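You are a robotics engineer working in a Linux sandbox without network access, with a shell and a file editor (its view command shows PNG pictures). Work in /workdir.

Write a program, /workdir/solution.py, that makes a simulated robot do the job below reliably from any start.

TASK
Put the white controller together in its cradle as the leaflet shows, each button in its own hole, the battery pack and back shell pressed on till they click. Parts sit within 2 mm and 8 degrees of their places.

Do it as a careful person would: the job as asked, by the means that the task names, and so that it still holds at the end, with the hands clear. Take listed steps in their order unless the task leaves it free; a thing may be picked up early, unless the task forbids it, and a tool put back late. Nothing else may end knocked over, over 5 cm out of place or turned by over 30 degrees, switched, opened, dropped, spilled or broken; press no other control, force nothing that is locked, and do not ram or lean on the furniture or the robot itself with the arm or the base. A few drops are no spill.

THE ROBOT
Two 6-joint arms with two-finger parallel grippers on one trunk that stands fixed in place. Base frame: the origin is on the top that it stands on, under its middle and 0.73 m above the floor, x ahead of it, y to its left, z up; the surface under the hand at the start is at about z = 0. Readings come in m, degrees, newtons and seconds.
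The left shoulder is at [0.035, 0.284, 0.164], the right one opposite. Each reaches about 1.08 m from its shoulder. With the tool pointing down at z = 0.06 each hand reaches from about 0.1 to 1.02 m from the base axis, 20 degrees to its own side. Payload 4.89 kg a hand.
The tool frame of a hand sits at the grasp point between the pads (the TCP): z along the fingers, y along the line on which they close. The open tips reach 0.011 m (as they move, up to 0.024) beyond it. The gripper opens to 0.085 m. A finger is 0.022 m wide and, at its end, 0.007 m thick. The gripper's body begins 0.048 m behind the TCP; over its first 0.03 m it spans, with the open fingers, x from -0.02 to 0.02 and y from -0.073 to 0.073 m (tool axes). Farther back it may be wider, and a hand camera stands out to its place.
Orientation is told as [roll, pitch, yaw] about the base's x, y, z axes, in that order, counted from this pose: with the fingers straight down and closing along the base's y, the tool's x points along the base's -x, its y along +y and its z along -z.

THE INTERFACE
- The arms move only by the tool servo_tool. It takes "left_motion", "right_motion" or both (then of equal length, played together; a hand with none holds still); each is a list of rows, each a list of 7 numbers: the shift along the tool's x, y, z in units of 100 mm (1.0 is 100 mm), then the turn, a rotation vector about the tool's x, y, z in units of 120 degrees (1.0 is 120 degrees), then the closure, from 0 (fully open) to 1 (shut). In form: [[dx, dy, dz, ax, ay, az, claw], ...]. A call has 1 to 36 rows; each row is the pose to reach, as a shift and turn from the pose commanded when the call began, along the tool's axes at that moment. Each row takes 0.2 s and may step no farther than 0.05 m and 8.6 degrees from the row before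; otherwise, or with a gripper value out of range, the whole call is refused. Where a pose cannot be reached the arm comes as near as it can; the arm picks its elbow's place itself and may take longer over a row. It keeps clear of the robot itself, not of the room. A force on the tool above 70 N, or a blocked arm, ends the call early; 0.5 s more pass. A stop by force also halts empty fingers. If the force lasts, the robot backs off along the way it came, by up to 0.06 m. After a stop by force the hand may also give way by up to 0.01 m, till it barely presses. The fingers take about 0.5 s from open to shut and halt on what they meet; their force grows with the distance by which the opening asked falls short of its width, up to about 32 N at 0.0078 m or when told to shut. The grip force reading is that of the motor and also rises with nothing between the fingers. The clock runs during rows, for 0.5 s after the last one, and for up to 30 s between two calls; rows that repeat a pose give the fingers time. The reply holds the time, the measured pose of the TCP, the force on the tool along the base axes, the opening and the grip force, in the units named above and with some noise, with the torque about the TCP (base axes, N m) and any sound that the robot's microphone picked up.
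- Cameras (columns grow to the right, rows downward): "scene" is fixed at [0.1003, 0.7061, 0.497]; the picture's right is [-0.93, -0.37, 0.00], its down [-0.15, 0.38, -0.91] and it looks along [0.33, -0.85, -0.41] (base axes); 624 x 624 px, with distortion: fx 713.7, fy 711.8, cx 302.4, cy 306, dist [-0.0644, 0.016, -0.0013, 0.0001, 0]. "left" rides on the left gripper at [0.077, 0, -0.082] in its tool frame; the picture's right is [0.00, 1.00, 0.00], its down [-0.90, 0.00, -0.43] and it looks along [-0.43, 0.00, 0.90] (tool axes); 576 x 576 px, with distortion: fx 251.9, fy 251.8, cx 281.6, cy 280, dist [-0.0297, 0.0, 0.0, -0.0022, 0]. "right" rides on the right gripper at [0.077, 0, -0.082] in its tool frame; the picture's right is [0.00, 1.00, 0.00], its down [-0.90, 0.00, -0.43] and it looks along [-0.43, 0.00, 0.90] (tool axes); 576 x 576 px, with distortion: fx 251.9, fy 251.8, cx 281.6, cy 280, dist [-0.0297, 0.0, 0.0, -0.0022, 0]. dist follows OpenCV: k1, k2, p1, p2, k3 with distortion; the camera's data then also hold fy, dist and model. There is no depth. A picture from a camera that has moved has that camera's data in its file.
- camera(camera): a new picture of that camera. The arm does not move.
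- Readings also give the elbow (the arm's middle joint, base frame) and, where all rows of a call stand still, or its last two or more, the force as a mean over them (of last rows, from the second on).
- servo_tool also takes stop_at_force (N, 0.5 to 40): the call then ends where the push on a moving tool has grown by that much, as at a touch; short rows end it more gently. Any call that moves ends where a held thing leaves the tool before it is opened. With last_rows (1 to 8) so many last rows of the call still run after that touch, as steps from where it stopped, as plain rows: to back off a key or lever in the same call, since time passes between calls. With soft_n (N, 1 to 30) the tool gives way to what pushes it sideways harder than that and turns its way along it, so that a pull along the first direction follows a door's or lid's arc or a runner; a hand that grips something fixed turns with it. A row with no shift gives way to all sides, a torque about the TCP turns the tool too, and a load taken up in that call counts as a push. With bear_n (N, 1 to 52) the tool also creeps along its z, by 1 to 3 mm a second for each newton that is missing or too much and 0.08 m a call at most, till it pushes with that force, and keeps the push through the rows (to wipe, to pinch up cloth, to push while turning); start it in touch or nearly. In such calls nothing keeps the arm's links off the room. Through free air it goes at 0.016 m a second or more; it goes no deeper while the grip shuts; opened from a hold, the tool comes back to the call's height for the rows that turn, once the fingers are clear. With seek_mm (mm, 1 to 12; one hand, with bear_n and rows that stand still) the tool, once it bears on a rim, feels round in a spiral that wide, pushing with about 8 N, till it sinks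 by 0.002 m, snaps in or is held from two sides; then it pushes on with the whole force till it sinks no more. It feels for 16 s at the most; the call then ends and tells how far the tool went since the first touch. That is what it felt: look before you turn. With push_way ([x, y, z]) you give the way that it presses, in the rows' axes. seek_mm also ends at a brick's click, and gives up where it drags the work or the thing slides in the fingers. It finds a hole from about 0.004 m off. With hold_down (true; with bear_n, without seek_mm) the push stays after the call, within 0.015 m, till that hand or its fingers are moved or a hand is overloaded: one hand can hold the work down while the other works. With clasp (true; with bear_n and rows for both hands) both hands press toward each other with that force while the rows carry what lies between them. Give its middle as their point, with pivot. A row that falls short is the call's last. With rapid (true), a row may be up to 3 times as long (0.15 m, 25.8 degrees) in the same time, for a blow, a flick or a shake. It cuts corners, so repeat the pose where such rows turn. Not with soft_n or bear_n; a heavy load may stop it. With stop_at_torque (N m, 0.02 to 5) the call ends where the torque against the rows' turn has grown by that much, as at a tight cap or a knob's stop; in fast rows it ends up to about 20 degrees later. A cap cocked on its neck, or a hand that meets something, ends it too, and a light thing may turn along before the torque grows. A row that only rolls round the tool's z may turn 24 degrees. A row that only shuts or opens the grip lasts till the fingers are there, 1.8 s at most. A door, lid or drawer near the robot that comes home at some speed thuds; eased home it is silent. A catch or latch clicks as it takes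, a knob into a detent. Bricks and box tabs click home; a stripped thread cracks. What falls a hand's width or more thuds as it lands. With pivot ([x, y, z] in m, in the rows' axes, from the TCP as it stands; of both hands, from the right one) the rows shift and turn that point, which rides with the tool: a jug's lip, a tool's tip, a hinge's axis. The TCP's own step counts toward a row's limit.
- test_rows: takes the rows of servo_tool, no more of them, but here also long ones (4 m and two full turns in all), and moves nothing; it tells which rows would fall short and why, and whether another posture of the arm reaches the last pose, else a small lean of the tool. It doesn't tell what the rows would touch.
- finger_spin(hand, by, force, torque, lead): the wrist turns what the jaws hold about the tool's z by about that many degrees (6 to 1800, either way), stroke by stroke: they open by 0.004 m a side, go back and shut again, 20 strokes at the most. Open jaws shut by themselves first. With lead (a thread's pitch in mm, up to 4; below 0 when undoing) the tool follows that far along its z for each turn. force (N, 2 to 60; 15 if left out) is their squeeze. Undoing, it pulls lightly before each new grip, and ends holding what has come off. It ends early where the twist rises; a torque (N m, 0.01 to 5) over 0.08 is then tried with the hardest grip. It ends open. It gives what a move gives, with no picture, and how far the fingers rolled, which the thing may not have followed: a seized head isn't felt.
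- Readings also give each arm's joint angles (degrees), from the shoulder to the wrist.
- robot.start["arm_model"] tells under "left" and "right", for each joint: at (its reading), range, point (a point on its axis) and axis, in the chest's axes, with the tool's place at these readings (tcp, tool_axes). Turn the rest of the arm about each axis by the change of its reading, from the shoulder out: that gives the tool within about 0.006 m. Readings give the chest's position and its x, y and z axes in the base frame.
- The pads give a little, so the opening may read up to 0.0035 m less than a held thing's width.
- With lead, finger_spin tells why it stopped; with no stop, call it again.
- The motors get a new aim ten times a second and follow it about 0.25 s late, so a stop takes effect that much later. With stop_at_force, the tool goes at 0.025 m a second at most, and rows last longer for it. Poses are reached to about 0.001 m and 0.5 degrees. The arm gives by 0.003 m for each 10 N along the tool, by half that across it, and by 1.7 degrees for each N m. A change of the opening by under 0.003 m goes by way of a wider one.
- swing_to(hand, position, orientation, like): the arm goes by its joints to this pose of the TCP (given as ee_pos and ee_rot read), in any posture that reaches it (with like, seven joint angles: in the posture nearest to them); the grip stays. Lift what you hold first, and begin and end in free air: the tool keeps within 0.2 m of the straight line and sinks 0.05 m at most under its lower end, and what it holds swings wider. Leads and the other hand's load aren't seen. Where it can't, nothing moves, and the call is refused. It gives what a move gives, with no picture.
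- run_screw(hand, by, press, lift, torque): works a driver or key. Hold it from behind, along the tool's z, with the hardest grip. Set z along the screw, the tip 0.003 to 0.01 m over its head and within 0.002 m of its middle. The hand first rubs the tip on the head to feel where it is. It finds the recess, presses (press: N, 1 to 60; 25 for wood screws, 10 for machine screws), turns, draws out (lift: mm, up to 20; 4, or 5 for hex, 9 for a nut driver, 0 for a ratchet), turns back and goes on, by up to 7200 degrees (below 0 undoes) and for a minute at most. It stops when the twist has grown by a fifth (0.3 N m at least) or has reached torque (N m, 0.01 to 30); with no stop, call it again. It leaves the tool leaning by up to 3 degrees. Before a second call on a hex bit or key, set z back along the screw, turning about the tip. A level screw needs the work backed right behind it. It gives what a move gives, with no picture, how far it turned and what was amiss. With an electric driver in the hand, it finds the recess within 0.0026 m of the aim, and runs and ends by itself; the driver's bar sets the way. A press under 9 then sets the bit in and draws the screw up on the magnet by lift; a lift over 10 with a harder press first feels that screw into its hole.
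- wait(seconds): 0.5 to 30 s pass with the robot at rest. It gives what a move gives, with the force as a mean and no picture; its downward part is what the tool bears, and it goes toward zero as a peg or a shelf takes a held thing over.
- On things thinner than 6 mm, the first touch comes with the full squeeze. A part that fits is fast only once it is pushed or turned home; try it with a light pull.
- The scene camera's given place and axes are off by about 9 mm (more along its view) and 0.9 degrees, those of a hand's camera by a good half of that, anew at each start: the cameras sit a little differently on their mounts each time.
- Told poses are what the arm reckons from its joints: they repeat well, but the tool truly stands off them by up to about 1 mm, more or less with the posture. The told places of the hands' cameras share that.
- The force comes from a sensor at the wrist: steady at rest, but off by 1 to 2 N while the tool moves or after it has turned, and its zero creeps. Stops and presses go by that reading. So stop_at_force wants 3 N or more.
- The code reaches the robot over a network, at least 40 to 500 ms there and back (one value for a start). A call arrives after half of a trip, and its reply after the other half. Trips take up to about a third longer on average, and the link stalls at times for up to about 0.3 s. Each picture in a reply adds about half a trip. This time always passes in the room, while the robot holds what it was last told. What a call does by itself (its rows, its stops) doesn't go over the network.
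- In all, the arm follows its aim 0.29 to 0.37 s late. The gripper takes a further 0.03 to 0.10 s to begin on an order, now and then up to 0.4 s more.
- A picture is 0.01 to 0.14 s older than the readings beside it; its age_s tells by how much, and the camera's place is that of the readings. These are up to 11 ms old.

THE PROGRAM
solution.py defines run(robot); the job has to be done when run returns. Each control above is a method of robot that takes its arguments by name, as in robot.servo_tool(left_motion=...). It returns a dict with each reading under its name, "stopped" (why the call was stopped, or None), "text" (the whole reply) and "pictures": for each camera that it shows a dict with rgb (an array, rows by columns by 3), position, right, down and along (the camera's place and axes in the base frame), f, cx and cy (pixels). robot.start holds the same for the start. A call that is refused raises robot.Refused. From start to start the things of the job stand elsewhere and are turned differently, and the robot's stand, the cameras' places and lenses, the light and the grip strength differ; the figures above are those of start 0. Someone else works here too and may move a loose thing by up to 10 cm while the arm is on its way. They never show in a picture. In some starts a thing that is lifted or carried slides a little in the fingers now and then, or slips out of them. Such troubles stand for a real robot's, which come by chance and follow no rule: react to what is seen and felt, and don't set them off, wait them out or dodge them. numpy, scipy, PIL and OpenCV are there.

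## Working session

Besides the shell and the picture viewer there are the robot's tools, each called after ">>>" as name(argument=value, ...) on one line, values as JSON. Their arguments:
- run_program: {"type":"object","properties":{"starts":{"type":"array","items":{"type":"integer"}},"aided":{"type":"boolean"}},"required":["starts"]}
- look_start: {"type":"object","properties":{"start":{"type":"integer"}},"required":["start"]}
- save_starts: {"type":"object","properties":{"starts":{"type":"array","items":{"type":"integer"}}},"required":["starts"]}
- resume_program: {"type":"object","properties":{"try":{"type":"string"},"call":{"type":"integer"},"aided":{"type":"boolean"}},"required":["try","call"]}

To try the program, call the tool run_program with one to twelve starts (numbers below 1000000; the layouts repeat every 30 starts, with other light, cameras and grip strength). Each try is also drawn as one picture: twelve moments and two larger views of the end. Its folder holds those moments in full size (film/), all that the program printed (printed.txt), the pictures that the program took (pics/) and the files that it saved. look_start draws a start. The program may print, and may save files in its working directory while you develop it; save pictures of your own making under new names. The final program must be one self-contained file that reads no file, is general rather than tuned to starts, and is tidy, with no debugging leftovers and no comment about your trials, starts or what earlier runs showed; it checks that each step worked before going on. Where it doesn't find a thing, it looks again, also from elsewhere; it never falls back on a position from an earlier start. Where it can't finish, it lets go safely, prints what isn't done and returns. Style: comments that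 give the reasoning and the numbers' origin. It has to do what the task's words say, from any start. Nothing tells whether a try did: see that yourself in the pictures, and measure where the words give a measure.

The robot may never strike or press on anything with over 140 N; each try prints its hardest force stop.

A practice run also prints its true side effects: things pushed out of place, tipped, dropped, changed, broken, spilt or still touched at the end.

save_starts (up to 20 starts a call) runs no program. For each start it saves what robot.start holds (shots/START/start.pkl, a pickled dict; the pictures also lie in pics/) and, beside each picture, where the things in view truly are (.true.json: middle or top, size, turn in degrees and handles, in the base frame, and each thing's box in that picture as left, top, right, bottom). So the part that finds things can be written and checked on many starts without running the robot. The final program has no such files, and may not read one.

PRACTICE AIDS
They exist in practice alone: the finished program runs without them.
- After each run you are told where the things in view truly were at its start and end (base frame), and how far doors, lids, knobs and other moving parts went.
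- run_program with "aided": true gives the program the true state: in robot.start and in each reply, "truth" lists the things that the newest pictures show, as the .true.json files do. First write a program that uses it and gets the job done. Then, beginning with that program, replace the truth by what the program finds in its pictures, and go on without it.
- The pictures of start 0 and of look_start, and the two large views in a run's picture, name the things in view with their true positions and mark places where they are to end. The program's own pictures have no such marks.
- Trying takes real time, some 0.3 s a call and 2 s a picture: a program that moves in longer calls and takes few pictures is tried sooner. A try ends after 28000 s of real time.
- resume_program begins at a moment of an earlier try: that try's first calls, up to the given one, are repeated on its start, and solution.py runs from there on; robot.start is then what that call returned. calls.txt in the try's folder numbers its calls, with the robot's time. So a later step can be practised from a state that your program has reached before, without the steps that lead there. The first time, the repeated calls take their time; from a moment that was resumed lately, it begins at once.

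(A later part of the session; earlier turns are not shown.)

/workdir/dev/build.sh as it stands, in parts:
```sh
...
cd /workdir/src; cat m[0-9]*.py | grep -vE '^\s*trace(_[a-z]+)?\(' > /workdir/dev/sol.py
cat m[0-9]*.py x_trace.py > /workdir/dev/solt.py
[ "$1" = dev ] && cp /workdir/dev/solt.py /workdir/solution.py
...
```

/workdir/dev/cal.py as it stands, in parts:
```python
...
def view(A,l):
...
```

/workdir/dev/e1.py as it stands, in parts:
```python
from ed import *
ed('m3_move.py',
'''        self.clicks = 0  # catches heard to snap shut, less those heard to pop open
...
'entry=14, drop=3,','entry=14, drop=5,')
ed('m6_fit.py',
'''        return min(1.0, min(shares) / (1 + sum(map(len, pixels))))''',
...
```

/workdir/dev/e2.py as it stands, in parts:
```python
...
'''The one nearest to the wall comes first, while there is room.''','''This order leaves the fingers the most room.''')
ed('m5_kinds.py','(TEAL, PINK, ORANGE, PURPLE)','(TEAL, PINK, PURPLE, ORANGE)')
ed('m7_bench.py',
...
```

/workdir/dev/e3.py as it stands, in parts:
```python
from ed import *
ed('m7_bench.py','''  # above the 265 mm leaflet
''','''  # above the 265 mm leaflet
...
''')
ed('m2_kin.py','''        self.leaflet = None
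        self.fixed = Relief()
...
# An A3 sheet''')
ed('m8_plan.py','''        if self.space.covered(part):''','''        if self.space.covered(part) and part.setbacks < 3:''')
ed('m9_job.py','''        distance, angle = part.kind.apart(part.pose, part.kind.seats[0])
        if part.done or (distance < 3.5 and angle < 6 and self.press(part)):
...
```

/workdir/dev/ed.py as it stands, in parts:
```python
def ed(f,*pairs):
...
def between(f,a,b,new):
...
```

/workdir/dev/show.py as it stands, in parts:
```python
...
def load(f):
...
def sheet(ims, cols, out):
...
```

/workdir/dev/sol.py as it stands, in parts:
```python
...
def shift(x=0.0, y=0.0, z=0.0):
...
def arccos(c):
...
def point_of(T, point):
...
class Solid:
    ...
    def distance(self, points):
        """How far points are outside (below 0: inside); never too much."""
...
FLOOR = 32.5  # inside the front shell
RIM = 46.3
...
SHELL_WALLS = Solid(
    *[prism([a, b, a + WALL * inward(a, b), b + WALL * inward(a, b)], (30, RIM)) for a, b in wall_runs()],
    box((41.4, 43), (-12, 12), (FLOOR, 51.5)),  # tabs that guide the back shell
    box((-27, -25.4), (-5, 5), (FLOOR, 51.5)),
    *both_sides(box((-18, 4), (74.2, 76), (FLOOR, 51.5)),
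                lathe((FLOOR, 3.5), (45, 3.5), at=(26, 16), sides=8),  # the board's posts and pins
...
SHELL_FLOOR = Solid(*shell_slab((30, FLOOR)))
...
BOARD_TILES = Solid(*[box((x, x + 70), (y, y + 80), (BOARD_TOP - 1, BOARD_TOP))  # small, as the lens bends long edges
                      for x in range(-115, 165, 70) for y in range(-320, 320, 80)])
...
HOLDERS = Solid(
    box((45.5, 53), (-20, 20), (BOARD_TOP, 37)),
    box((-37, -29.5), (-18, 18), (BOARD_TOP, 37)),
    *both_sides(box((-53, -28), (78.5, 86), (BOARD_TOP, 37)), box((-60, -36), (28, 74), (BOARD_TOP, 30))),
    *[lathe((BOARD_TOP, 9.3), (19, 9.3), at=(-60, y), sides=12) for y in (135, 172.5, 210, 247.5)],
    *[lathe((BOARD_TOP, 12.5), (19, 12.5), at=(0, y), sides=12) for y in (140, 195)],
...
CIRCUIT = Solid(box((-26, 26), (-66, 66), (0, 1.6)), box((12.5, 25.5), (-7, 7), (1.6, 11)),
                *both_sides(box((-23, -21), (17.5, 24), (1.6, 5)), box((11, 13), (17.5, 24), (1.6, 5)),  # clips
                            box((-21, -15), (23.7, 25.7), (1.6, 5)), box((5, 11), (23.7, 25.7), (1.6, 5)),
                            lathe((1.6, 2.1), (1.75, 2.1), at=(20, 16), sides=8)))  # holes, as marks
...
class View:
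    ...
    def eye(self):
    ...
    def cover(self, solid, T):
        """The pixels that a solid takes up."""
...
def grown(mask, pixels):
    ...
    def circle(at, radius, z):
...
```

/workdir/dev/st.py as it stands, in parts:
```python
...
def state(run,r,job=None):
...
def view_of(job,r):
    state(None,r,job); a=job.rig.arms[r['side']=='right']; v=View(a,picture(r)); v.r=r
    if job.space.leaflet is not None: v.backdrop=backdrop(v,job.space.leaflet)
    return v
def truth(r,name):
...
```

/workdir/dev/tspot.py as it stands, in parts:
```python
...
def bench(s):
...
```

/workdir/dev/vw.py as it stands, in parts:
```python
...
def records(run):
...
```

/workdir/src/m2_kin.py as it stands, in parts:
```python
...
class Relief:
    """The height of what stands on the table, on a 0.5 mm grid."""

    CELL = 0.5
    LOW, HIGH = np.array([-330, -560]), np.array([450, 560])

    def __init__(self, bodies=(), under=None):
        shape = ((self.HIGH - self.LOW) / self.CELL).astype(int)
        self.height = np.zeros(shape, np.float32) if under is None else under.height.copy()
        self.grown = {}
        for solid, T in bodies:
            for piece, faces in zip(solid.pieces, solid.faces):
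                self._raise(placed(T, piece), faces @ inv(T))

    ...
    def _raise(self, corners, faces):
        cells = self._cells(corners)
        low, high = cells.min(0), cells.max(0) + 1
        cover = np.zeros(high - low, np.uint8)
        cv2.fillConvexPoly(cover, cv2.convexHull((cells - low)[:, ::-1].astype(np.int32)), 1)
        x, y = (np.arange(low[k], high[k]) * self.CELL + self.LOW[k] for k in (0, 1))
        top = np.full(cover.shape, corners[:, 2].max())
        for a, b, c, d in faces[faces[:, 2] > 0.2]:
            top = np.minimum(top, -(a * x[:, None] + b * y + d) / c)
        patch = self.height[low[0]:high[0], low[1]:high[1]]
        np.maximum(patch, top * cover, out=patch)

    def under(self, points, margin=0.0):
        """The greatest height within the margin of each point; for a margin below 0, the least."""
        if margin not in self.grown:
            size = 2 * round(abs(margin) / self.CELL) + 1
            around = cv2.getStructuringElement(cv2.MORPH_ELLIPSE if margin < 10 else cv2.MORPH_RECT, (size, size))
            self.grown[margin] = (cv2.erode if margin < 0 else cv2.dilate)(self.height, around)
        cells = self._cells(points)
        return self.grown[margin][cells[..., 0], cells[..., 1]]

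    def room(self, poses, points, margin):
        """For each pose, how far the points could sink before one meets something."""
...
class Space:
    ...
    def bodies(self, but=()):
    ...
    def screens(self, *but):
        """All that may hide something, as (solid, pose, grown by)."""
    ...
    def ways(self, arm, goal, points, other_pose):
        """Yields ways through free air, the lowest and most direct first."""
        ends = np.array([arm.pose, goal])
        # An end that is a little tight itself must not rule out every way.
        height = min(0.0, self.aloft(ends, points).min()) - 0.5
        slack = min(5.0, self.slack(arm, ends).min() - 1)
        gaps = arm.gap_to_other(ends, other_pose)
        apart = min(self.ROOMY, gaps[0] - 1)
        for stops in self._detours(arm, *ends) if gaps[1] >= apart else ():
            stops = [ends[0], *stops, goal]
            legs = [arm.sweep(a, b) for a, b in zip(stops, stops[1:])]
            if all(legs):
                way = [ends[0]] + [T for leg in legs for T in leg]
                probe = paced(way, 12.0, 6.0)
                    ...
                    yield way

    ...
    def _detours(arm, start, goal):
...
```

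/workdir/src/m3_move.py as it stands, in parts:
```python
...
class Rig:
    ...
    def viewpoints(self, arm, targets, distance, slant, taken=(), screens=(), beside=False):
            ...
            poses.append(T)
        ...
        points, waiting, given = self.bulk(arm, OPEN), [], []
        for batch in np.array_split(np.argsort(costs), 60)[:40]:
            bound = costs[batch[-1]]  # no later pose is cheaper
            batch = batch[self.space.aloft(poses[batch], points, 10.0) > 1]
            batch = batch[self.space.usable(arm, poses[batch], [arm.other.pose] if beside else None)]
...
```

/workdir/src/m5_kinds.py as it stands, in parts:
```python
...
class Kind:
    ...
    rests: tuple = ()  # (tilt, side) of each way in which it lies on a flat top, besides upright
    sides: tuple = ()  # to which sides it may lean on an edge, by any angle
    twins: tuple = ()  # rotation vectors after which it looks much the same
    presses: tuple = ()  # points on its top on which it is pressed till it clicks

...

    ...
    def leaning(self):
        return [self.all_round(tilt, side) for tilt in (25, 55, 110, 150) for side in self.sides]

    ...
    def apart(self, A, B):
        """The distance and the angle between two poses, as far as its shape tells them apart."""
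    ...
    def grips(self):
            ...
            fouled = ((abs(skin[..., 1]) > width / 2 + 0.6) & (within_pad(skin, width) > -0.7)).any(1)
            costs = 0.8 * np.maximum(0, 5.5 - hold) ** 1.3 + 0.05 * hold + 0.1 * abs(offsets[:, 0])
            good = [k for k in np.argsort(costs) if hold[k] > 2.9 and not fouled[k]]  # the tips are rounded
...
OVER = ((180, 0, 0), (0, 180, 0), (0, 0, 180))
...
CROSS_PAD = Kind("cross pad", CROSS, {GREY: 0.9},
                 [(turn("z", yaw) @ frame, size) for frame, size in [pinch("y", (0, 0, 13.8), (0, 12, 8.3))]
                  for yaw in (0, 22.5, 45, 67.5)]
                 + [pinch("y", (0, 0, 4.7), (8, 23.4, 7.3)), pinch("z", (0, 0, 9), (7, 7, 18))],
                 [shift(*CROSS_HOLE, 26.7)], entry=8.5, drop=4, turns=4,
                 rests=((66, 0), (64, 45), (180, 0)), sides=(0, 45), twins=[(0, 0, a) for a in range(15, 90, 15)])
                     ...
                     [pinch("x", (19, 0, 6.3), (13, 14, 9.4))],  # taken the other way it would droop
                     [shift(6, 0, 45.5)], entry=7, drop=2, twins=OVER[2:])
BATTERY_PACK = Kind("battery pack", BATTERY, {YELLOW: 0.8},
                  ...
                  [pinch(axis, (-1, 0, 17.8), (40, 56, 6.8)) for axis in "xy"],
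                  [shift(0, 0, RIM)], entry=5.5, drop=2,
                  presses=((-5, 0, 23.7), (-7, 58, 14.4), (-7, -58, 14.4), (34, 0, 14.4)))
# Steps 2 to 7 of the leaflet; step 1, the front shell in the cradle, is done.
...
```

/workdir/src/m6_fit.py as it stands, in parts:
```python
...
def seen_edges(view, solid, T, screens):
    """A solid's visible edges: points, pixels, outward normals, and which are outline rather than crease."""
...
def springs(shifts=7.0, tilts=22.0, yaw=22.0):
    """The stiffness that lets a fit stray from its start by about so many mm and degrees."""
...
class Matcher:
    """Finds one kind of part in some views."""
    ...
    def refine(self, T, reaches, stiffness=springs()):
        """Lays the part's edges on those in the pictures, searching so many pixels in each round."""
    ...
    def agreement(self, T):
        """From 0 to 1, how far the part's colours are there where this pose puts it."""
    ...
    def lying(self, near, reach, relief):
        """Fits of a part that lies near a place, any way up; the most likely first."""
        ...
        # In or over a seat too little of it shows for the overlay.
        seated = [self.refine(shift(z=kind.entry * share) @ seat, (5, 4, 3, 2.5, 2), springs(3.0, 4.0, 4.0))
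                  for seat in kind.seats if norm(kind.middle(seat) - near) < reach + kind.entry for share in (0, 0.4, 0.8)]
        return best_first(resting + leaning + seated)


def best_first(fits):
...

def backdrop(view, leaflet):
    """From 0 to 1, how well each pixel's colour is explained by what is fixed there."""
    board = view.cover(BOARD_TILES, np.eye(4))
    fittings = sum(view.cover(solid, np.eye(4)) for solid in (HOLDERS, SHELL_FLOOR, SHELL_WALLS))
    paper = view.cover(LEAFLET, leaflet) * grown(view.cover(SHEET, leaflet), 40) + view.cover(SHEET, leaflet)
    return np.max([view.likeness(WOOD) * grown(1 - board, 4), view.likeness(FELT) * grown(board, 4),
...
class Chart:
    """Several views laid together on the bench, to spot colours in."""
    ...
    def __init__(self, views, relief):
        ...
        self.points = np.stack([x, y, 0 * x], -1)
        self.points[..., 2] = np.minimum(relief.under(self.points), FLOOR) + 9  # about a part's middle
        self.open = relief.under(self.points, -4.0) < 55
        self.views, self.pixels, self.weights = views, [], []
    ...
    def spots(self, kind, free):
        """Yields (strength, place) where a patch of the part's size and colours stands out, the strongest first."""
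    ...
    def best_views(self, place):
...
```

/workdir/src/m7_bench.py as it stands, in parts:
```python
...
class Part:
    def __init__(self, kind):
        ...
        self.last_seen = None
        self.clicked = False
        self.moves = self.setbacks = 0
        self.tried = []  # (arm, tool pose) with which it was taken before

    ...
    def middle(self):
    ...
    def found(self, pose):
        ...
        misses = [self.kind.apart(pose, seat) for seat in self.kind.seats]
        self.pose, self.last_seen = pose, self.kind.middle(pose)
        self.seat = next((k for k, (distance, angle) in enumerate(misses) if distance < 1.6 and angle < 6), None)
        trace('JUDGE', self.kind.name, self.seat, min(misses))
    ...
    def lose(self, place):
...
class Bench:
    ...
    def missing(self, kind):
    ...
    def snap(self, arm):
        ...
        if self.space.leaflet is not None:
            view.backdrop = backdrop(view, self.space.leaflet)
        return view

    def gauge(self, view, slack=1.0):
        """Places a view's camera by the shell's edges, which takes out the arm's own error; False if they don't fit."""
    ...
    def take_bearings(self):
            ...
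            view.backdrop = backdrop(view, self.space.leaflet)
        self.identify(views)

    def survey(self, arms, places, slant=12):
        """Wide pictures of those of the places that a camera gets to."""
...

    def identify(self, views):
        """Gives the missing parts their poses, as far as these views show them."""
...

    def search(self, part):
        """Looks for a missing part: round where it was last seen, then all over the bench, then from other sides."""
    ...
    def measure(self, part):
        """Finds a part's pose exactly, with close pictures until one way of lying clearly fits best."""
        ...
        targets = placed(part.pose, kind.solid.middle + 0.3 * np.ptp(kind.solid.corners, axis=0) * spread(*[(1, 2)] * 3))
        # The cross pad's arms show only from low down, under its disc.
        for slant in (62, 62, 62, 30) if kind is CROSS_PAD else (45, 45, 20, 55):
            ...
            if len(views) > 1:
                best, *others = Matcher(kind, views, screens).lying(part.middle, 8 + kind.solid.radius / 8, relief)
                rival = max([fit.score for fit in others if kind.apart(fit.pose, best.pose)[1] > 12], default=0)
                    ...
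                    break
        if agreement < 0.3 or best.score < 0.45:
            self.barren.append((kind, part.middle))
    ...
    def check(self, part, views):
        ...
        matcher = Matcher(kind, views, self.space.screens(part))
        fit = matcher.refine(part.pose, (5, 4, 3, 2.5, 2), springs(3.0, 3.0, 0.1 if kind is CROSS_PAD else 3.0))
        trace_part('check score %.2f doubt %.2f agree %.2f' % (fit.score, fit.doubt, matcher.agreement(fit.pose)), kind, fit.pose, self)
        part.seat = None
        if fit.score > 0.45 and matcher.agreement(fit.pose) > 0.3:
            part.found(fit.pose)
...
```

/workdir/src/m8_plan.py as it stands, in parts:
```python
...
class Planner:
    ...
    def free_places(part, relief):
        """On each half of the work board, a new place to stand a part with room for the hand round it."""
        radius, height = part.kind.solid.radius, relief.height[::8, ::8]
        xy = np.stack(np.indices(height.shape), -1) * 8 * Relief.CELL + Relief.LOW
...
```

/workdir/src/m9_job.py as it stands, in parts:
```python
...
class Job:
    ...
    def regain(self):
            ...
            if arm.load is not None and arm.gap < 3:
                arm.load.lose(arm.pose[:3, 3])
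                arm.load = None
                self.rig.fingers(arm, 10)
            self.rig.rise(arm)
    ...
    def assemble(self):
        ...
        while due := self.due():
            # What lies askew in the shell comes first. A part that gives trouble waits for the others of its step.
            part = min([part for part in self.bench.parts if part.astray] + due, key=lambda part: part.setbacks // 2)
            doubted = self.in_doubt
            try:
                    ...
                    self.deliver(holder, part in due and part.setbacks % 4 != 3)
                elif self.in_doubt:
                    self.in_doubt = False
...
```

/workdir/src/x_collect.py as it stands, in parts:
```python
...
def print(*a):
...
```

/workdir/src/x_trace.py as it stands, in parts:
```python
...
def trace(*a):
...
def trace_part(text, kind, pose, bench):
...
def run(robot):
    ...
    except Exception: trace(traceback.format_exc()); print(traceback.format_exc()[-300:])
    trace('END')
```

```bash
cd /workdir/dev && cat > e4.py <<'E'
from ed import *
ed('m2_kin.py',
'''    """The height of what stands on the table, on a 0.5 mm grid."""

    CELL = 0.5
''','''    """The height of what stands on the table, in steps of 0.01 mm on a 0.5 mm grid."""

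    CELL, STEP = 0.5, 0.01
''',
'np.zeros(shape, np.float32) if under','np.zeros(shape, np.uint16) if under',
'np.maximum(patch, top * cover, out=patch)','np.maximum(patch, (top.clip(0) / self.STEP).round().astype(np.uint16) * cover, out=patch)',
'return self.grown[margin][cells[..., 0], cells[..., 1]]','return self.grown[margin][cells[..., 0], cells[..., 1]] * self.STEP',
'''        apart = min(self.ROOMY, gaps[0] - 1)
        for stops in self._detours(arm, *ends) if gaps[1] >= apart else ():''','''        apart = min(self.ROOMY, gaps.min() - 1)
        for stops in self._detours(arm, *ends) if gaps[1] > -8 else ():''')
ed('m8_plan.py','relief.height[::8, ::8]','relief.height[::8, ::8] * Relief.STEP')
ed('m3_move.py','''        for batch in np.array_split(np.argsort(costs), 60)[:40]:
            bound = costs[batch[-1]]  # no later pose is cheaper
''','''        batches = np.array_split(np.argsort(costs), 60)
        for batch in batches:
            bound = np.inf if batch is batches[-1] else costs[batch[-1]]  # no later pose is cheaper
''')
ed('m5_kinds.py','0.8 * np.maximum(0, 5.5 - hold) ** 1.3','1.2 * np.maximum(0, 5.5 - hold) ** 1.5',
'''    sides: tuple = ()  # to which sides it may lean on an edge, by any angle
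''','''    sides: tuple = ()  # to which sides it may lean on an edge
    tilts: tuple = (25, 55, 110, 150)  # and by about which angles
''','for tilt in (25, 55, 110, 150) for side','for tilt in self.tilts for side',
'entry=7, drop=2, twins=OVER[2:])','entry=7, drop=2, sides=range(0, 360, 60), tilts=(18,), twins=OVER[2:])',
'''entry=5.5, drop=2,
''','''entry=5.5, drop=2, sides=range(0, 360, 60), tilts=(18,),
''')
ed('m6_fit.py','''def backdrop(view, leaflet):
    """From 0 to 1, how well each pixel's colour is explained by what is fixed there."""
    board = view.cover(BOARD_TILES, np.eye(4))
    fittings = sum(view.cover(solid, np.eye(4)) for solid in (HOLDERS, SHELL_FLOOR, SHELL_WALLS))
''','''def backdrop(view, space):
    """From 0 to 1, how well each pixel's colour is explained by what is fixed there."""
    board, leaflet = view.cover(BOARD_TILES, np.eye(4)), space.leaflet
    fittings = sum(view.cover(solid, np.eye(4)) for solid in (HOLDERS, SHELL_FLOOR, SHELL_WALLS))
    fittings *= sum(view.cover(solid, T) for solid, T in space.bodies() if solid is CIRCUIT) == 0
''',
'''        seated = [self.refine(shift(z=kind.entry * share) @ seat, (5, 4, 3, 2.5, 2), springs(3.0, 4.0, 4.0))
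                  for seat in kind.seats if norm(kind.middle(seat) - near) < reach + kind.entry for share in (0, 0.4, 0.8)]
        return best_first(resting + leaning + seated)
''','''        seated = [fit for seat in kind.seats if norm(kind.middle(seat) - near) < reach + kind.entry
                  for fit in self.seated(seat, (0, 0.4, 0.8))]
        return best_first(resting + leaning + seated)

    def seated(self, seat, shares=(0,)):
        """Fits of a part square in a seat, and free to tilt at some shares of the way out; the most likely first."""
        reaches, yaw = (5, 4, 3, 2.5, 2), 0.1 if self.kind is CROSS_PAD else 4.0  # the cross is hidden there
        square = self.refine(seat, reaches, springs(0.1, 0.03, yaw))
        square.score += 0.04
        return best_first([square, *(self.refine(shift(z=self.kind.entry * share) @ seat, reaches, springs(3.0, 4.0, yaw))
                                     for share in shares)])
''')
ed('m7_bench.py',
'''            view.backdrop = backdrop(view, self.space.leaflet)
        return view''','''            view.backdrop = backdrop(view, self.space)
        return view''',
'''            view.backdrop = backdrop(view, self.space.leaflet)
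        self.identify(views)''','''            view.backdrop = backdrop(view, self.space)
        self.identify(views)''',
'''        self.clicked = False
''','''        self.clicked = False
        self.fallen = False  # whether it has slipped from the fingers and not been measured since
''',
'''        self.pose, self.last_seen = pose, self.kind.middle(pose)
''','''        self.pose, self.last_seen, self.fallen = pose, self.kind.middle(pose), False
''',
'''        fit = matcher.refine(part.pose, (5, 4, 3, 2.5, 2), springs(3.0, 3.0, 0.1 if kind is CROSS_PAD else 3.0))
''','''        fit = matcher.seated(min(kind.seats, key=lambda seat: kind.apart(part.pose, seat)))[0]
''',
'''matcher.agreement(fit.pose) > 0.3:''','''matcher.agreement(fit.pose) > 0.2:''',
'''        if agreement < 0.3 or best.score < 0.45:''','''        twin = any(solid is kind.solid and kind.apart(T, best.pose)[0] < 6 for solid, T in self.space.bodies([part]))
        if agreement < 0.2 or best.score < 0.45 or twin:''',
'''lying(part.middle, 8 + kind.solid.radius / 8, relief)''','''lying(part.middle, reach, relief)''',
'''        # The cross pad's arms show only''','''        reach = 8 + kind.solid.radius / (3 if part.fallen else 8)
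        # The cross pad's arms show only''')
between('m7_bench.py','    def identify(','    def search(','''    def identify(self, views, on_others=False):
        """Gives the missing parts their poses, as far as these views show them beside, or else on, the known parts."""
        chart = Chart(views, self.space.relief() if on_others else self.space.fixed)
        feet = [point_of(inv(arm.frame) @ arm.mirror, share * arm.shoulder) for arm in self.rig.arms for share in (0, 1)]
        for kinds in self.RIVALS:
            relief, found = self.space.relief(), []
            for kind in filter(self.missing, kinds):
                free = (relief.under(chart.points) > self.space.fixed.under(chart.points)) == on_others
                free &= chart.points[..., 0] > feet[0][0]  # behind the robot's feet the table ends
                for place, radius in [*zip(feet, (75, 82) * 2), *((place, 15) for each, place in self.barren if each is kind)]:
                    free &= norm((chart.points - place)[..., :2], axis=-1) > radius
                for _, place in islice(chart.spots(kind, free), 2 * len(self.missing(kind)) + 2):
                    matcher = Matcher(kind, chart.best_views(place), self.space.screens())
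                    fit = matcher.lying(place, 8 + kind.solid.radius / 5, relief)[0]
                    found.append((fit.score * matcher.agreement(fit.pose) ** 0.5, kind, fit.pose))
            for merit, kind, pose in sorted(found, key=lambda each: -each[0]):
                taken = any(solid.distance(point_of(inv(T), kind.middle(pose))) < 2 for solid, T in self.space.bodies())
                if merit > (0.42 if on_others else 0.3) and not taken and self.missing(kind):
                    self.missing(kind)[0].pose = pose
                    trace_part('identified %.2f' % merit, kind, pose, self)

''')
ed('m7_bench.py','''                self.identify(views)
            if part.pose is not None:''','''                self.identify(views)
                self.identify(views, on_others=True)
            if part.pose is not None:''')
ed('m6_fit.py','''np.minimum(relief.under(self.points), FLOOR) + 9  # about a part's middle
        self.open = relief.under(self.points, -4.0) < 55''','''np.minimum(relief.under(self.points, -4.0), RIM) + 9  # about a part's middle
        self.open = relief.under(self.points, -4.0) < 60''')
ed('m9_job.py','''                arm.load.lose(arm.pose[:3, 3])
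                arm.load = None
''','''                part, arm.load = arm.load, None
                pose = arm.pose @ part.in_hand
                part.lose(part.kind.middle(pose))
                part.fallen = True
                if part.kind.solid.radius > 25:  # a large, flat part lands about as it fell
                    part.pose = shift(z=-self.space.relief().room(pose[None], part.kind.skin, -4.0)[0]) @ pose
''',
'''                elif self.in_doubt:''','''                elif part.fallen:  # it may hide other parts
                    trace('=== seek', part.kind.name)
                    self.bench.measure(part)
                elif self.in_doubt:''',
'''            # What lies askew in the shell comes first. A part that gives trouble waits for the others of its step.
            part = min([part for part in self.bench.parts if part.astray] + due, key=lambda part: part.setbacks // 2)
''','''            # What has fallen, or lies askew in the shell, comes first. A part that gives trouble waits for the others.
            urgent = [part for part in self.bench.parts if part.fallen or part.astray]
            part = min(urgent + due, key=lambda part: (not part.fallen, part.setbacks // 2))
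''')
ed('x_trace.py',"    trace('END')","    import resource; trace('END PEAK MB', resource.getrusage(0).ru_maxrss // 1024, 'cpu', round(time.process_time()))")
E
python e4.py && sed -i 's/backdrop(v,job.space.leaflet)/backdrop(v,job.space)/' st.py && ./build.sh && cat > t25.py <<'E'
from st import *
from show import sheet
def go(run,ns,k,near,reach):
    R=records(run); job=state(run,R[ns[0]]); base=R[ns[0]]['parts']; views=[]
    for n in ns[1:]:
        R[n]['parts']=base; views.append(view_of(job,R[n])); job.bench.gauge(views[-1])
    p=job.bench.parts[k]; kind=p.kind; t=time.time()
    m=Matcher(kind,views,job.space.screens(p)); fits=m.lying(np.array(near,float),reach,job.space.relief(p))
    print(run,ns,truth(R[ns[1]],kind.name),'%.1fs'%(time.time()-t))
    for f in fits[:2]: print('   %.2f'%f.score,kind.middle(f.pose),'tilt %.0f yaw %.0f'%(arccos(f.pose[2,2]),np.degrees(np.arctan2(-f.pose[1,1],-f.pose[0,1]))),'agree %.2f'%m.agreement(f.pose))
    ims=[]
    for v,e in zip(views,m.evidence):
        im=v.rgb.astype(np.uint8).copy()
        for px in seen_edges(v,kind.solid,fits[0].pose,m.screens)[1]: cv2.circle(im,px.round().astype(int).tolist(),1,(255,0,0),-1)
        ims+=[im[::-1,::-1],(127+120*e).astype(np.uint8)[::-1,::-1]]
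    return ims
if __name__=='__main__':
    ims=go('015_start12',[134,134,135],13,(20,-100,70),40)
    go('015_start12',[134,136,137],13,(45,-130,70),40)
    go('015_start12',[134,138,139],13,(45,-100,70),40)
    ims+=go('015_start13',[124,124,125],11,(20,10,55),30)
    sheet([cv2.resize(i,(400,400)) for i in ims],4,'/tmp/s.png')
E
python t25.py
```

```text
015_start12 [134, 134, 135] [(array([ 20.23, -97.05,  47.66]), 16, -59.0)] 0.6s
   0.12 [ 21.4  -95.7   64.25] tilt 18 yaw -56 agree 0.93
   0.08 [ 24.24 -93.62  59.23] tilt 1 yaw 122 agree 0.84
015_start12 [134, 136, 137] [(array([ 20.23, -97.05,  47.66]), 16, -59.0)] 0.5s
   0.05 [  14.49 -123.57   31.65] tilt 0 yaw -81 agree 1.00
   0.01 [  14.32 -123.34   31.35] tilt 0 yaw -81 agree 1.00
015_start12 [134, 138, 139] [(array([  21.24, -104.05,   46.66]), 16, -57.0)] 0.5s
   0.18 [ 18.4  -89.33  89.73] tilt 18 yaw -47 agree 0.80
   0.06 [ 25.47 -95.94  53.39] tilt 5 yaw 125 agree 0.95
015_start13 [124, 124, 125] [(array([ 8.84,  1.22, 53.95]), 9, -90.0)] 1.0s
   0.78 [ 8.43  0.39 55.26] tilt 9 yaw -90 agree 1.00
   0.76 [ 8.44  0.39 55.24] tilt 9 yaw -90 agree 1.00
```

View /tmp/s.png

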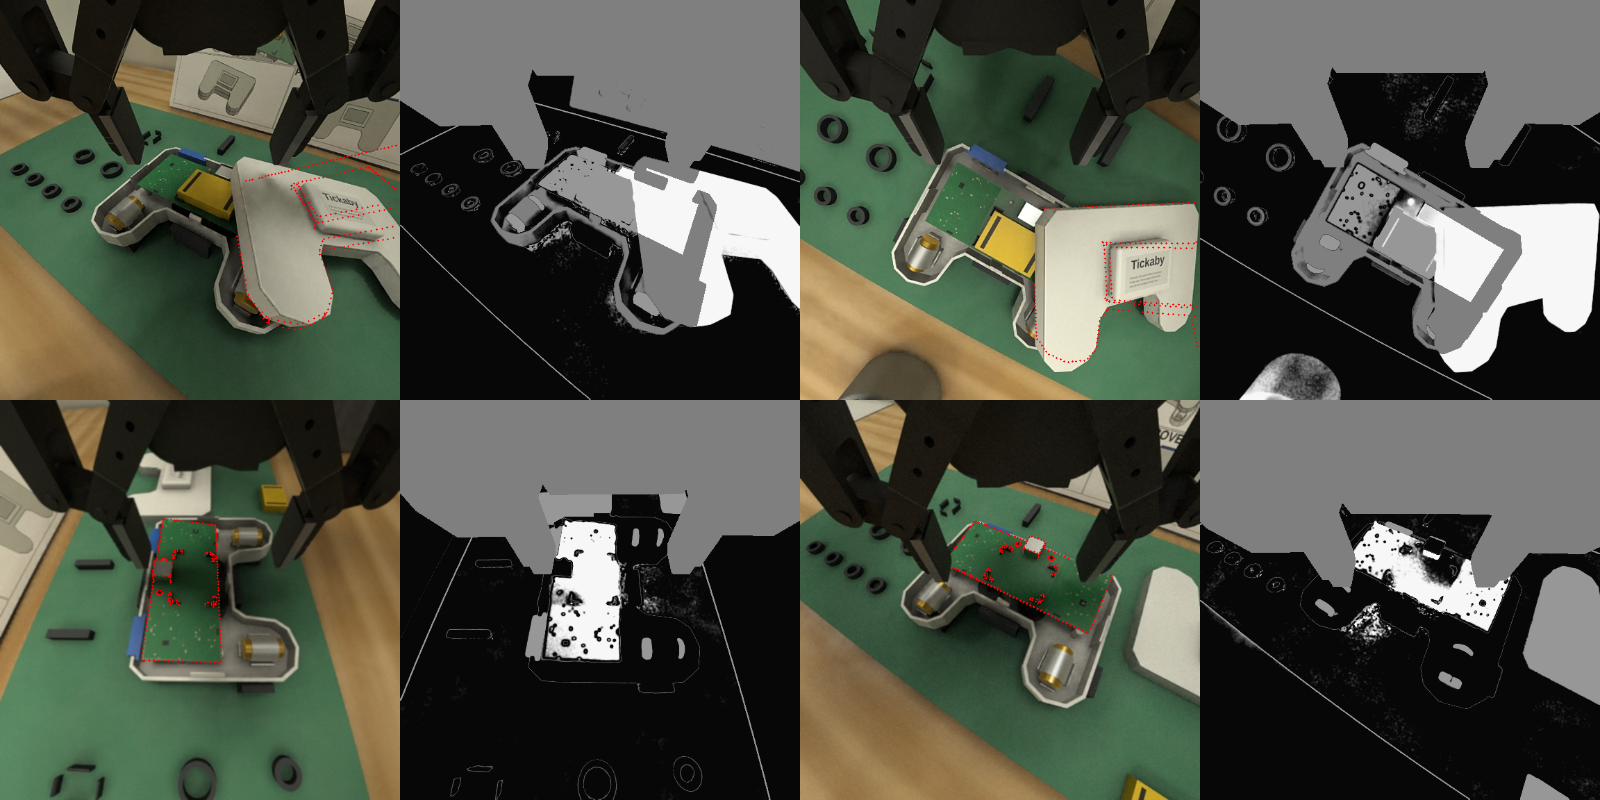

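```bash
cd /workdir && ls src dev && wc -l src/* && cat dev/t25.py && cat src/m6_fit.py
```

```text
dev:
ag.py
ba.py
base0.py
build.sh
cal.pkl
cal.py
col.pkl
colours.py
colplot.py
crops.py
d1.txt
d2.txt
data.py
dims.py
e1.py
e2.py
e3.py
e4.py
ed.py
fake.py
geo.py
leaf.pkl
leafs.py
lg.sh
mkwhite.py
poses9.pkl
prof.py
pv.py
show.py
skip.py
sm.sh
sol.py
solt.py
st.py
t1.py
t2.py
t20.py
t21.py
t22.py
t23.py
t24.py
t25.py
t3.py
t4.py
tfit.py
tleaf.py
tspot.py
vw.py
white.pkl

src:
m0_head.py
m1_shapes.py
m2_kin.py
m3_move.py
m4_view.py
m5_kinds.py
m6_fit.py
m7_bench.py
m8_plan.py
m9_job.py
x_collect.py
x_probe.py
x_trace.py
   175 src/m0_head.py
   132 src/m1_shapes.py
   315 src/m2_kin.py
   191 src/m3_move.py
   289 src/m4_view.py
   163 src/m5_kinds.py
   250 src/m6_fit.py
   267 src/m7_bench.py
   147 src/m8_plan.py
   205 src/m9_job.py
    61 src/x_collect.py
    27 src/x_probe.py
    54 src/x_trace.py
  2276 total
from st import *
from show import sheet
def go(run,ns,k,near,reach):
    R=records(run); job=state(run,R[ns[0]]); base=R[ns[0]]['parts']; views=[]
    for n in ns[1:]:
        R[n]['parts']=base; views.append(view_of(job,R[n])); job.bench.gauge(views[-1])
    p=job.bench.parts[k]; kind=p.kind; t=time.time()
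    m=Matcher(kind,views,job.space.screens(p)); fits=m.lying(np.array(near,float),reach,job.space.relief(p))
    print(run,ns,truth(R[ns[1]],kind.name),'%.1fs'%(time.time()-t))
    for f in fits[:2]: print('   %.2f'%f.score,kind.middle(f.pose),'tilt %.0f yaw %.0f'%(arccos(f.pose[2,2]),np.degrees(np.arctan2(-f.pose[1,1],-f.pose[0,1]))),'agree %.2f'%m.agreement(f.pose))
    ims=[]
    for v,e in zip(views,m.evidence):
        im=v.rgb.astype(np.uint8).copy()
        for px in seen_edges(v,kind.solid,fits[0].pose,m.screens)[1]: cv2.circle(im,px.round().astype(int).tolist(),1,(255,0,0),-1)
        ims+=[im[::-1,::-1],(127+120*e).astype(np.uint8)[::-1,::-1]]
    return ims
if __name__=='__main__':
    ims=go('015_start12',[134,134,135],13,(20,-100,70),40)
    go('015_start12',[134,136,137],13,(45,-130,70),40)
    go('015_start12',[134,138,139],13,(45,-100,70),40)
    ims+=go('015_start13',[124,124,125],11,(20,10,55),30)
    sheet([cv2.resize(i,(400,400)) for i in ims],4,'/tmp/s.png')


# ---------------------------------------------------- fitting shapes to pictures

def seen_edges(view, solid, T, screens):
    """A solid's visible edges: points, pixels, outward normals, and which are outline rather than crease."""
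    at, along, n1, n2 = solid.edges
    eye = point_of(inv(T), view.eye)
    front1, front2 = (((eye - at) * n).sum(1) > 0 for n in (n1, n2))
    keep = (front1 != front2) | (front1 & ((n1 * n2).sum(1) < 0.8))
    at, along, out = at[keep], along[keep], unit(n1 + n2)[keep]
    keep = ~solid.hides(eye, at + 0.03 * out, 0.0) & view.shows(placed(T, at + 0.3 * out), screens)
    at, along, out = at[keep], along[keep], out[keep]
    across = unit(np.cross(along, at - eye))
    beside = at + 0.3 * across * np.sign((across * out).sum(1, keepdims=True))
    outline = ~solid.hides(eye, eye + 4 * (beside - eye), 0.0)
    points = placed(T, at)
    return (points, *view.normals(points, along @ T[:3, :3].T, out @ T[:3, :3].T), outline)


def springs(shifts=7.0, tilts=22.0, yaw=22.0):
    """The stiffness that lets a fit stray from its start by about so many mm and degrees."""
    return np.diag(np.array([shifts, shifts, shifts, tilts, tilts, yaw], float) ** -2)


class Fit:
    """A pose, how well its edges match (0.3 by chance, 0.5 to 1 if right), and their information."""

    def __init__(self, pose, score=0.0, information=np.zeros((6, 6))):
        self.pose, self.score, self.information = pose, score, information

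    @property
    def doubt(self):
        """How many mm the place may be off, in the direction in which it is least sure."""
        return np.sqrt(np.linalg.eigvalsh(inv(self.information[:3, :3] + 1e-4 * np.eye(3)))[-1])


class Matcher:
    """Finds one kind of part in some views."""

    # Shade and glints change brightness, so a change of colour counts for more.
    CONTRAST = np.array([[0.33, 0.33, 0.33], [1.2, -1.2, 0], [0.6, 0.6, -1.2]], np.float32)

    def __init__(self, kind, views, screens=()):
        self.kind, self.solid, self.views, self.screens = kind, kind.solid, views, screens
        self.evidence = []  # from -1 (backdrop) to 1 (the part's colour); 0 where it may be either or is hidden
        for view in views:
            own, other = np.max([view.likeness(tone) for tone in kind.colours], 0), view.backdrop
            self.evidence.append((own - other + 0.2 * (1 - own) * (1 - other)) * ~view.behind_hands)

    def _edges(self, T, reach):
        """For the edge points of all views: how their pixels move with the pose, and the steps found across them."""
        rows = []
        for view, evidence in zip(self.views, self.evidence):
            points, pixels, normals, outline = seen_edges(view, self.solid, T, self.screens)
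            if len(points):
                change, offsets = steps_across(view.rgb, pixels, normals, reach)
                inside, outside = (sample(evidence, pixels[:, None] + normals[:, None] * (offsets + side)[:, None])
                                   for side in (-2.5, 2.5))
                suits = np.where(outline[:, None], np.clip(0.3 + 0.45 * inside - 0.25 * outside, 0.05, 1), 0.5)
                strength = np.tanh(norm(change @ self.CONTRAST.T, axis=-1) / 40)
                moves = pixel_moves(view.slopes(points, normals), points - point_of(T, self.solid.middle))
                rows.append((moves, strength, suits, outline))
        return rows and (offsets, *(np.concatenate(column) for column in zip(*rows)))

    def refine(self, T, reaches, stiffness=springs()):
        """Lays the part's edges on those in the pictures, searching so many pixels in each round."""
        start, fit = T @ shift(*self.solid.middle), Fit(T)
        for reach in reaches:
            if not (edges := self._edges(T, reach)):
                return Fit(T)
            offsets, moves, strength, suits, outline = edges
            offset, peak = best_step(strength, offsets, reach, suits)
            weights = np.tanh(peak * 8) * (0.5 + 0.5 * outline)
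            now = T @ shift(*self.solid.middle)
            step, information = solve_edges(moves, offset, weights, reach / 2, stiffness, difference(start, now))
            T = twist(step, now[:3, 3]) @ T
            # Creases are often faint, so they only add what they score above chance.
            matched = weights * np.exp(-(offset / 0.9) ** 2) - 0.1 * ~outline
            fit = Fit(T, matched.sum() / (outline.sum() + 5), information)
        return fit

    def shuffle(self, T, steps):
        """The pose after that of the steps (shift and turn about its middle) which meets most edges."""
        if not (edges := self._edges(T, 30)):
            return T
        offsets, moves, strength, suits, outline = edges
        met = cv2.blur(np.tanh(strength * suits * 4) * (0.4 + 0.6 * outline[:, None]), (5, 1))
        columns = np.clip(np.rint((steps @ moves.T - offsets[0]) * 2).astype(int), 0, len(offsets) - 1)
        return twist(steps[met[np.arange(len(met)), columns].sum(1).argmax()], point_of(T, self.solid.middle)) @ T

    def agreement(self, T):
        """From 0 to 1, how far the part's colours are there where this pose puts it."""
        points = placed(T, self.kind.skin[::3])
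        pixels = [view.project(points)[view.shows(points, self.screens)].astype(int) for view in self.views]
        shares = [sum(view.likeness(tone)[p[:, 1], p[:, 0]].sum() for view, p in zip(self.views, pixels)) / share
                  for tone, share in self.kind.colours.items()]
        return np.minimum(1.0, np.divide(shares, 1 + sum(map(len, pixels)))).prod() ** (1 / len(shares))

    def overlay(self, groups, near, reach):
        """For each group of orientations, poses near a place, in the order in which they cover the evidence."""
        cell, half = self.solid.radius / 16, 21
        size = half + int(1.8 * reach / cell) + 1
        steps = np.arange(-reach, reach + 0.01, min(cell, 3.0))
        grid = np.stack(np.meshgrid(steps, steps, steps), -1).reshape(-1, 3) + near
        patches, likely = [], 0
        for view, evidence in zip(self.views, self.evidence):
            # Each picture is laid on a plane square to its sight line, so that all have one scale.
            sight = view.eye - near
            axes = levelled(unit(sight))[:2, :3]
            pixels = view.project(np.stack(np.mgrid[-size:size + 1, -size:size + 1], -1) * cell @ axes + near)
            patch = sample(evidence, pixels) * ((pixels > 0) & (pixels < view.size)).all(-1)

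            def flat(points, sight=sight, axes=axes):
                return (points - near) @ axes.T / (1 - (points - near) @ sight / (sight @ sight))[..., None] / cell

            cells = np.clip(np.rint(flat(grid)).astype(int) + size - half, 0, 2 * (size - half))
            likely = likely + cv2.GaussianBlur(patch, (0, 0), 6)[tuple((cells + half).T)]
            patches.append((patch, flat, cells))
        keep = np.argsort(-likely)[:4000]

        def covered(R):
            T, score = shift(*grid[keep[0]]) @ R @ shift(*-self.solid.middle), 0
            for patch, flat, cells in patches:
                corners = flat(placed(T, self.solid.corners)) - flat(grid[keep[0]]) + half
                pattern = np.zeros((2 * half + 1,) * 2, np.float32)
                for piece in np.split(np.rint(corners[:, ::-1] * 16).astype(np.int32), self.solid.splits):
                    cv2.fillConvexPoly(pattern, cv2.convexHull(piece), 1.0, shift=4)
                score = score + cv2.matchTemplate(patch, pattern, cv2.TM_CCORR)[tuple(cells[keep].T)]
            return Fit(shift(*grid[keep[score.argmax()]] - grid[keep[0]]) @ T, score.max())

        return [best_first(map(covered, group)) for group in groups]

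    def settle(self, T, tilts):
        """Refines a rough pose: first its place, then all of it."""
        far = self.solid.radius / 3
        T = self.shuffle(T, spread((far, 9), (far, 9), (min(far, 8), 5), 0, 0, (8, 5)))
        T = self.refine(T, (5, 4), springs(tilts=min(tilts, 3.0), yaw=6.0)).pose
        return self.refine(T, (4, 3, 2.5, 2), springs(tilts=tilts))

    def twins(self, T, stiffness):
        return [self.refine(T @ twist(np.r_[0.0, 0, 0, twin], self.solid.middle), (4, 3, 2.5, 2), stiffness)
                for twin in self.kind.twins]

    def lying(self, near, reach, relief):
        """Fits of a part that lies near a place, any way up; the most likely first."""
        kind, level = self.kind, 0.03
        groups = self.overlay(kind.resting + kind.leaning, near, reach)
        resting = best_first(self.settle(group[0].pose, level) for group in groups[:len(kind.resting)])
        leaning = best_first(group[0] for group in groups[len(kind.resting):])[:3]
        leaning = best_first(self.settle(fit.pose, 22.0) for fit in [resting[0], *leaning])
        # Turned over or round, a part looks much the same, so the best fits' twins are tried too.
        for fits, tilts in ((resting, level), (leaning, 22.0)):
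            fits += self.twins(fits[0].pose, springs(tilts=tilts))
        for fit in leaning:
            fit.score -= 0.03  # what a free tilt gains from noise alone
        for fit in resting + leaning:
            if min(kind.apart(fit.pose, seat)[0] for seat in kind.seats) > kind.entry:  # the relief has no holes
                sunk, afloat = (relief.room(fit.pose[None], kind.skin, margin)[0] for margin in (-2.0, 2.0))
                fit.score -= 0.02 * np.clip(max(-sunk, afloat) - 2, 0, 12)
        # In or over a seat too little of it shows for the overlay.
        seated = [fit for seat in kind.seats if norm(kind.middle(seat) - near) < reach + kind.entry
                  for fit in self.seated(seat, (0, 0.4, 0.8))]
        return best_first(resting + leaning + seated)

    def seated(self, seat, shares=(0,)):
        """Fits of a part square in a seat, and free to tilt at some shares of the way out; the most likely first."""
        reaches, yaw = (5, 4, 3, 2.5, 2), 0.1 if self.kind is CROSS_PAD else 4.0  # the cross is hidden there
        square = self.refine(seat, reaches, springs(0.1, 0.03, yaw))
        square.score += 0.04
        return best_first([square, *(self.refine(shift(z=self.kind.entry * share) @ seat, reaches, springs(3.0, 4.0, yaw))
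                                     for share in shares)])


def best_first(fits):
    return sorted(fits, key=lambda fit: -fit.score)


def backdrop(view, space):
    """From 0 to 1, how well each pixel's colour is explained by what is fixed there."""
    board, leaflet = view.cover(BOARD_TILES, np.eye(4)), space.leaflet
    fittings = sum(view.cover(solid, np.eye(4)) for solid in (HOLDERS, SHELL_FLOOR, SHELL_WALLS))
    fittings *= sum(view.cover(solid, T) for solid, T in space.bodies() if solid is CIRCUIT) == 0
    paper = view.cover(LEAFLET, leaflet) * grown(view.cover(SHEET, leaflet), 40) + view.cover(SHEET, leaflet)
    return np.max([view.likeness(WOOD) * grown(1 - board, 4), view.likeness(FELT) * grown(board, 4),
                   view.likeness(NEUTRAL) * grown(fittings + paper, 2)], 0)


def find_leaflet(views):
    """The leaflet's pose: it stands beyond the work board and faces it; its sheet is white and the table is not."""
    def on_sheet(ys, zs):
        return np.array([(0.53 * z, y, z) for y in ys for z in zs])

    def whiteness(poses, points):
        at = placed(poses, points)
        votes = [sample(white, view.project(at)) for view, white in zip(views, whites)]
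        return np.sum(votes, 0).sum(1)

    whites = []
    for view in views:
        white = (view.likeness(WHITE) - view.likeness(WOOD) - view.likeness(FELT)) * ~view.behind_hands
        whites.append(np.pad(white[1:-1, 1:-1], 1))
    best, across, up = np.array([205.0, 0.0, 0.0]), np.arange(-200, 201, 10), np.arange(5, 100, 6)
    for span, band in (((36, 200, 8), 12), ((9, 20, 2), 4), ((3, 5, 0.6), 2)):
        grid = best + spread(*zip(span, (9, 21, 7)))
        poses = np.array([shift(x, y) @ turn("z", yaw) for x, y, yaw in grid])
        inside, outside = (np.vstack([part for d in (side * band / 3, side * band) for part in (
            on_sheet((d - 210, 210 - d), up), on_sheet(across, [d]) if d > 0 else box([d], across, [0]))])
            for side in (1, -1))
        best = grid[(whiteness(poses, inside) - whiteness(poses, outside)).argmax()]
    return shift(*best[:2]) @ turn("z", best[2]) @ shift(-2.3)  # the card's dark edge lies before the white


class Chart:
    """Several views laid together on the bench, to spot colours in."""

    CELL = 2.5

    def __init__(self, views, relief):
        x, y = np.meshgrid(np.arange(-300, 340, self.CELL), np.arange(-540, 540, self.CELL), indexing="ij")
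        self.points = np.stack([x, y, 0 * x], -1)
        self.points[..., 2] = np.minimum(relief.under(self.points, -4.0), RIM) + 9  # about a part's middle
        self.open = relief.under(self.points, -4.0) < 60
        self.views, self.pixels, self.weights = views, [], []
        for view in views:
            pixels = view.project(self.points).astype(np.float32)
            sight = view.eye - self.points
            clear = sample(np.pad(~view.behind_hands[1:-1, 1:-1], 1).astype(np.float32), pixels)
            self.pixels.append(pixels)
            self.weights.append(np.float32(clear * (250 * sight[..., 2] / (sight ** 2).sum(-1)) ** 3))  # near and steep

    def spots(self, kind, free):
        """Yields (strength, place) where a patch of the part's size and colours stands out, the strongest first."""
        size = (np.prod(np.ptp(kind.solid.corners, axis=0)[:2])) ** 0.5 / self.CELL
        strength = 1.0
        for tone, share in kind.colours.items():
            seen = sum(w * sample(view.likeness(tone) * (1 - view.backdrop), pixels)
                       for view, pixels, w in zip(self.views, self.pixels, self.weights)) / (sum(self.weights) + 0.02)
            patch, around = (cv2.GaussianBlur(seen, (0, 0), factor * size) for factor in (0.3, 0.9))
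            strength = np.minimum(strength, (patch - 1.2 * around) / share)
        strength = strength * self.open * free
        while strength.max() > 0.06:
            cell = np.unravel_index(strength.argmax(), strength.shape)
            yield strength[cell], self.points[cell]
            strength[norm(self.points[..., :2] - self.points[cell][:2], axis=-1) < size * self.CELL] = 0

    def best_views(self, place):
        cell = tuple(np.rint((place - self.points[0, 0])[:2] / self.CELL).astype(int))
        weights = np.array([weight[cell] for weight in self.weights])
        return [self.views[k] for k in np.argsort(-weights)[:3] if weights[k] >= 0.02 * weights.max()]
```

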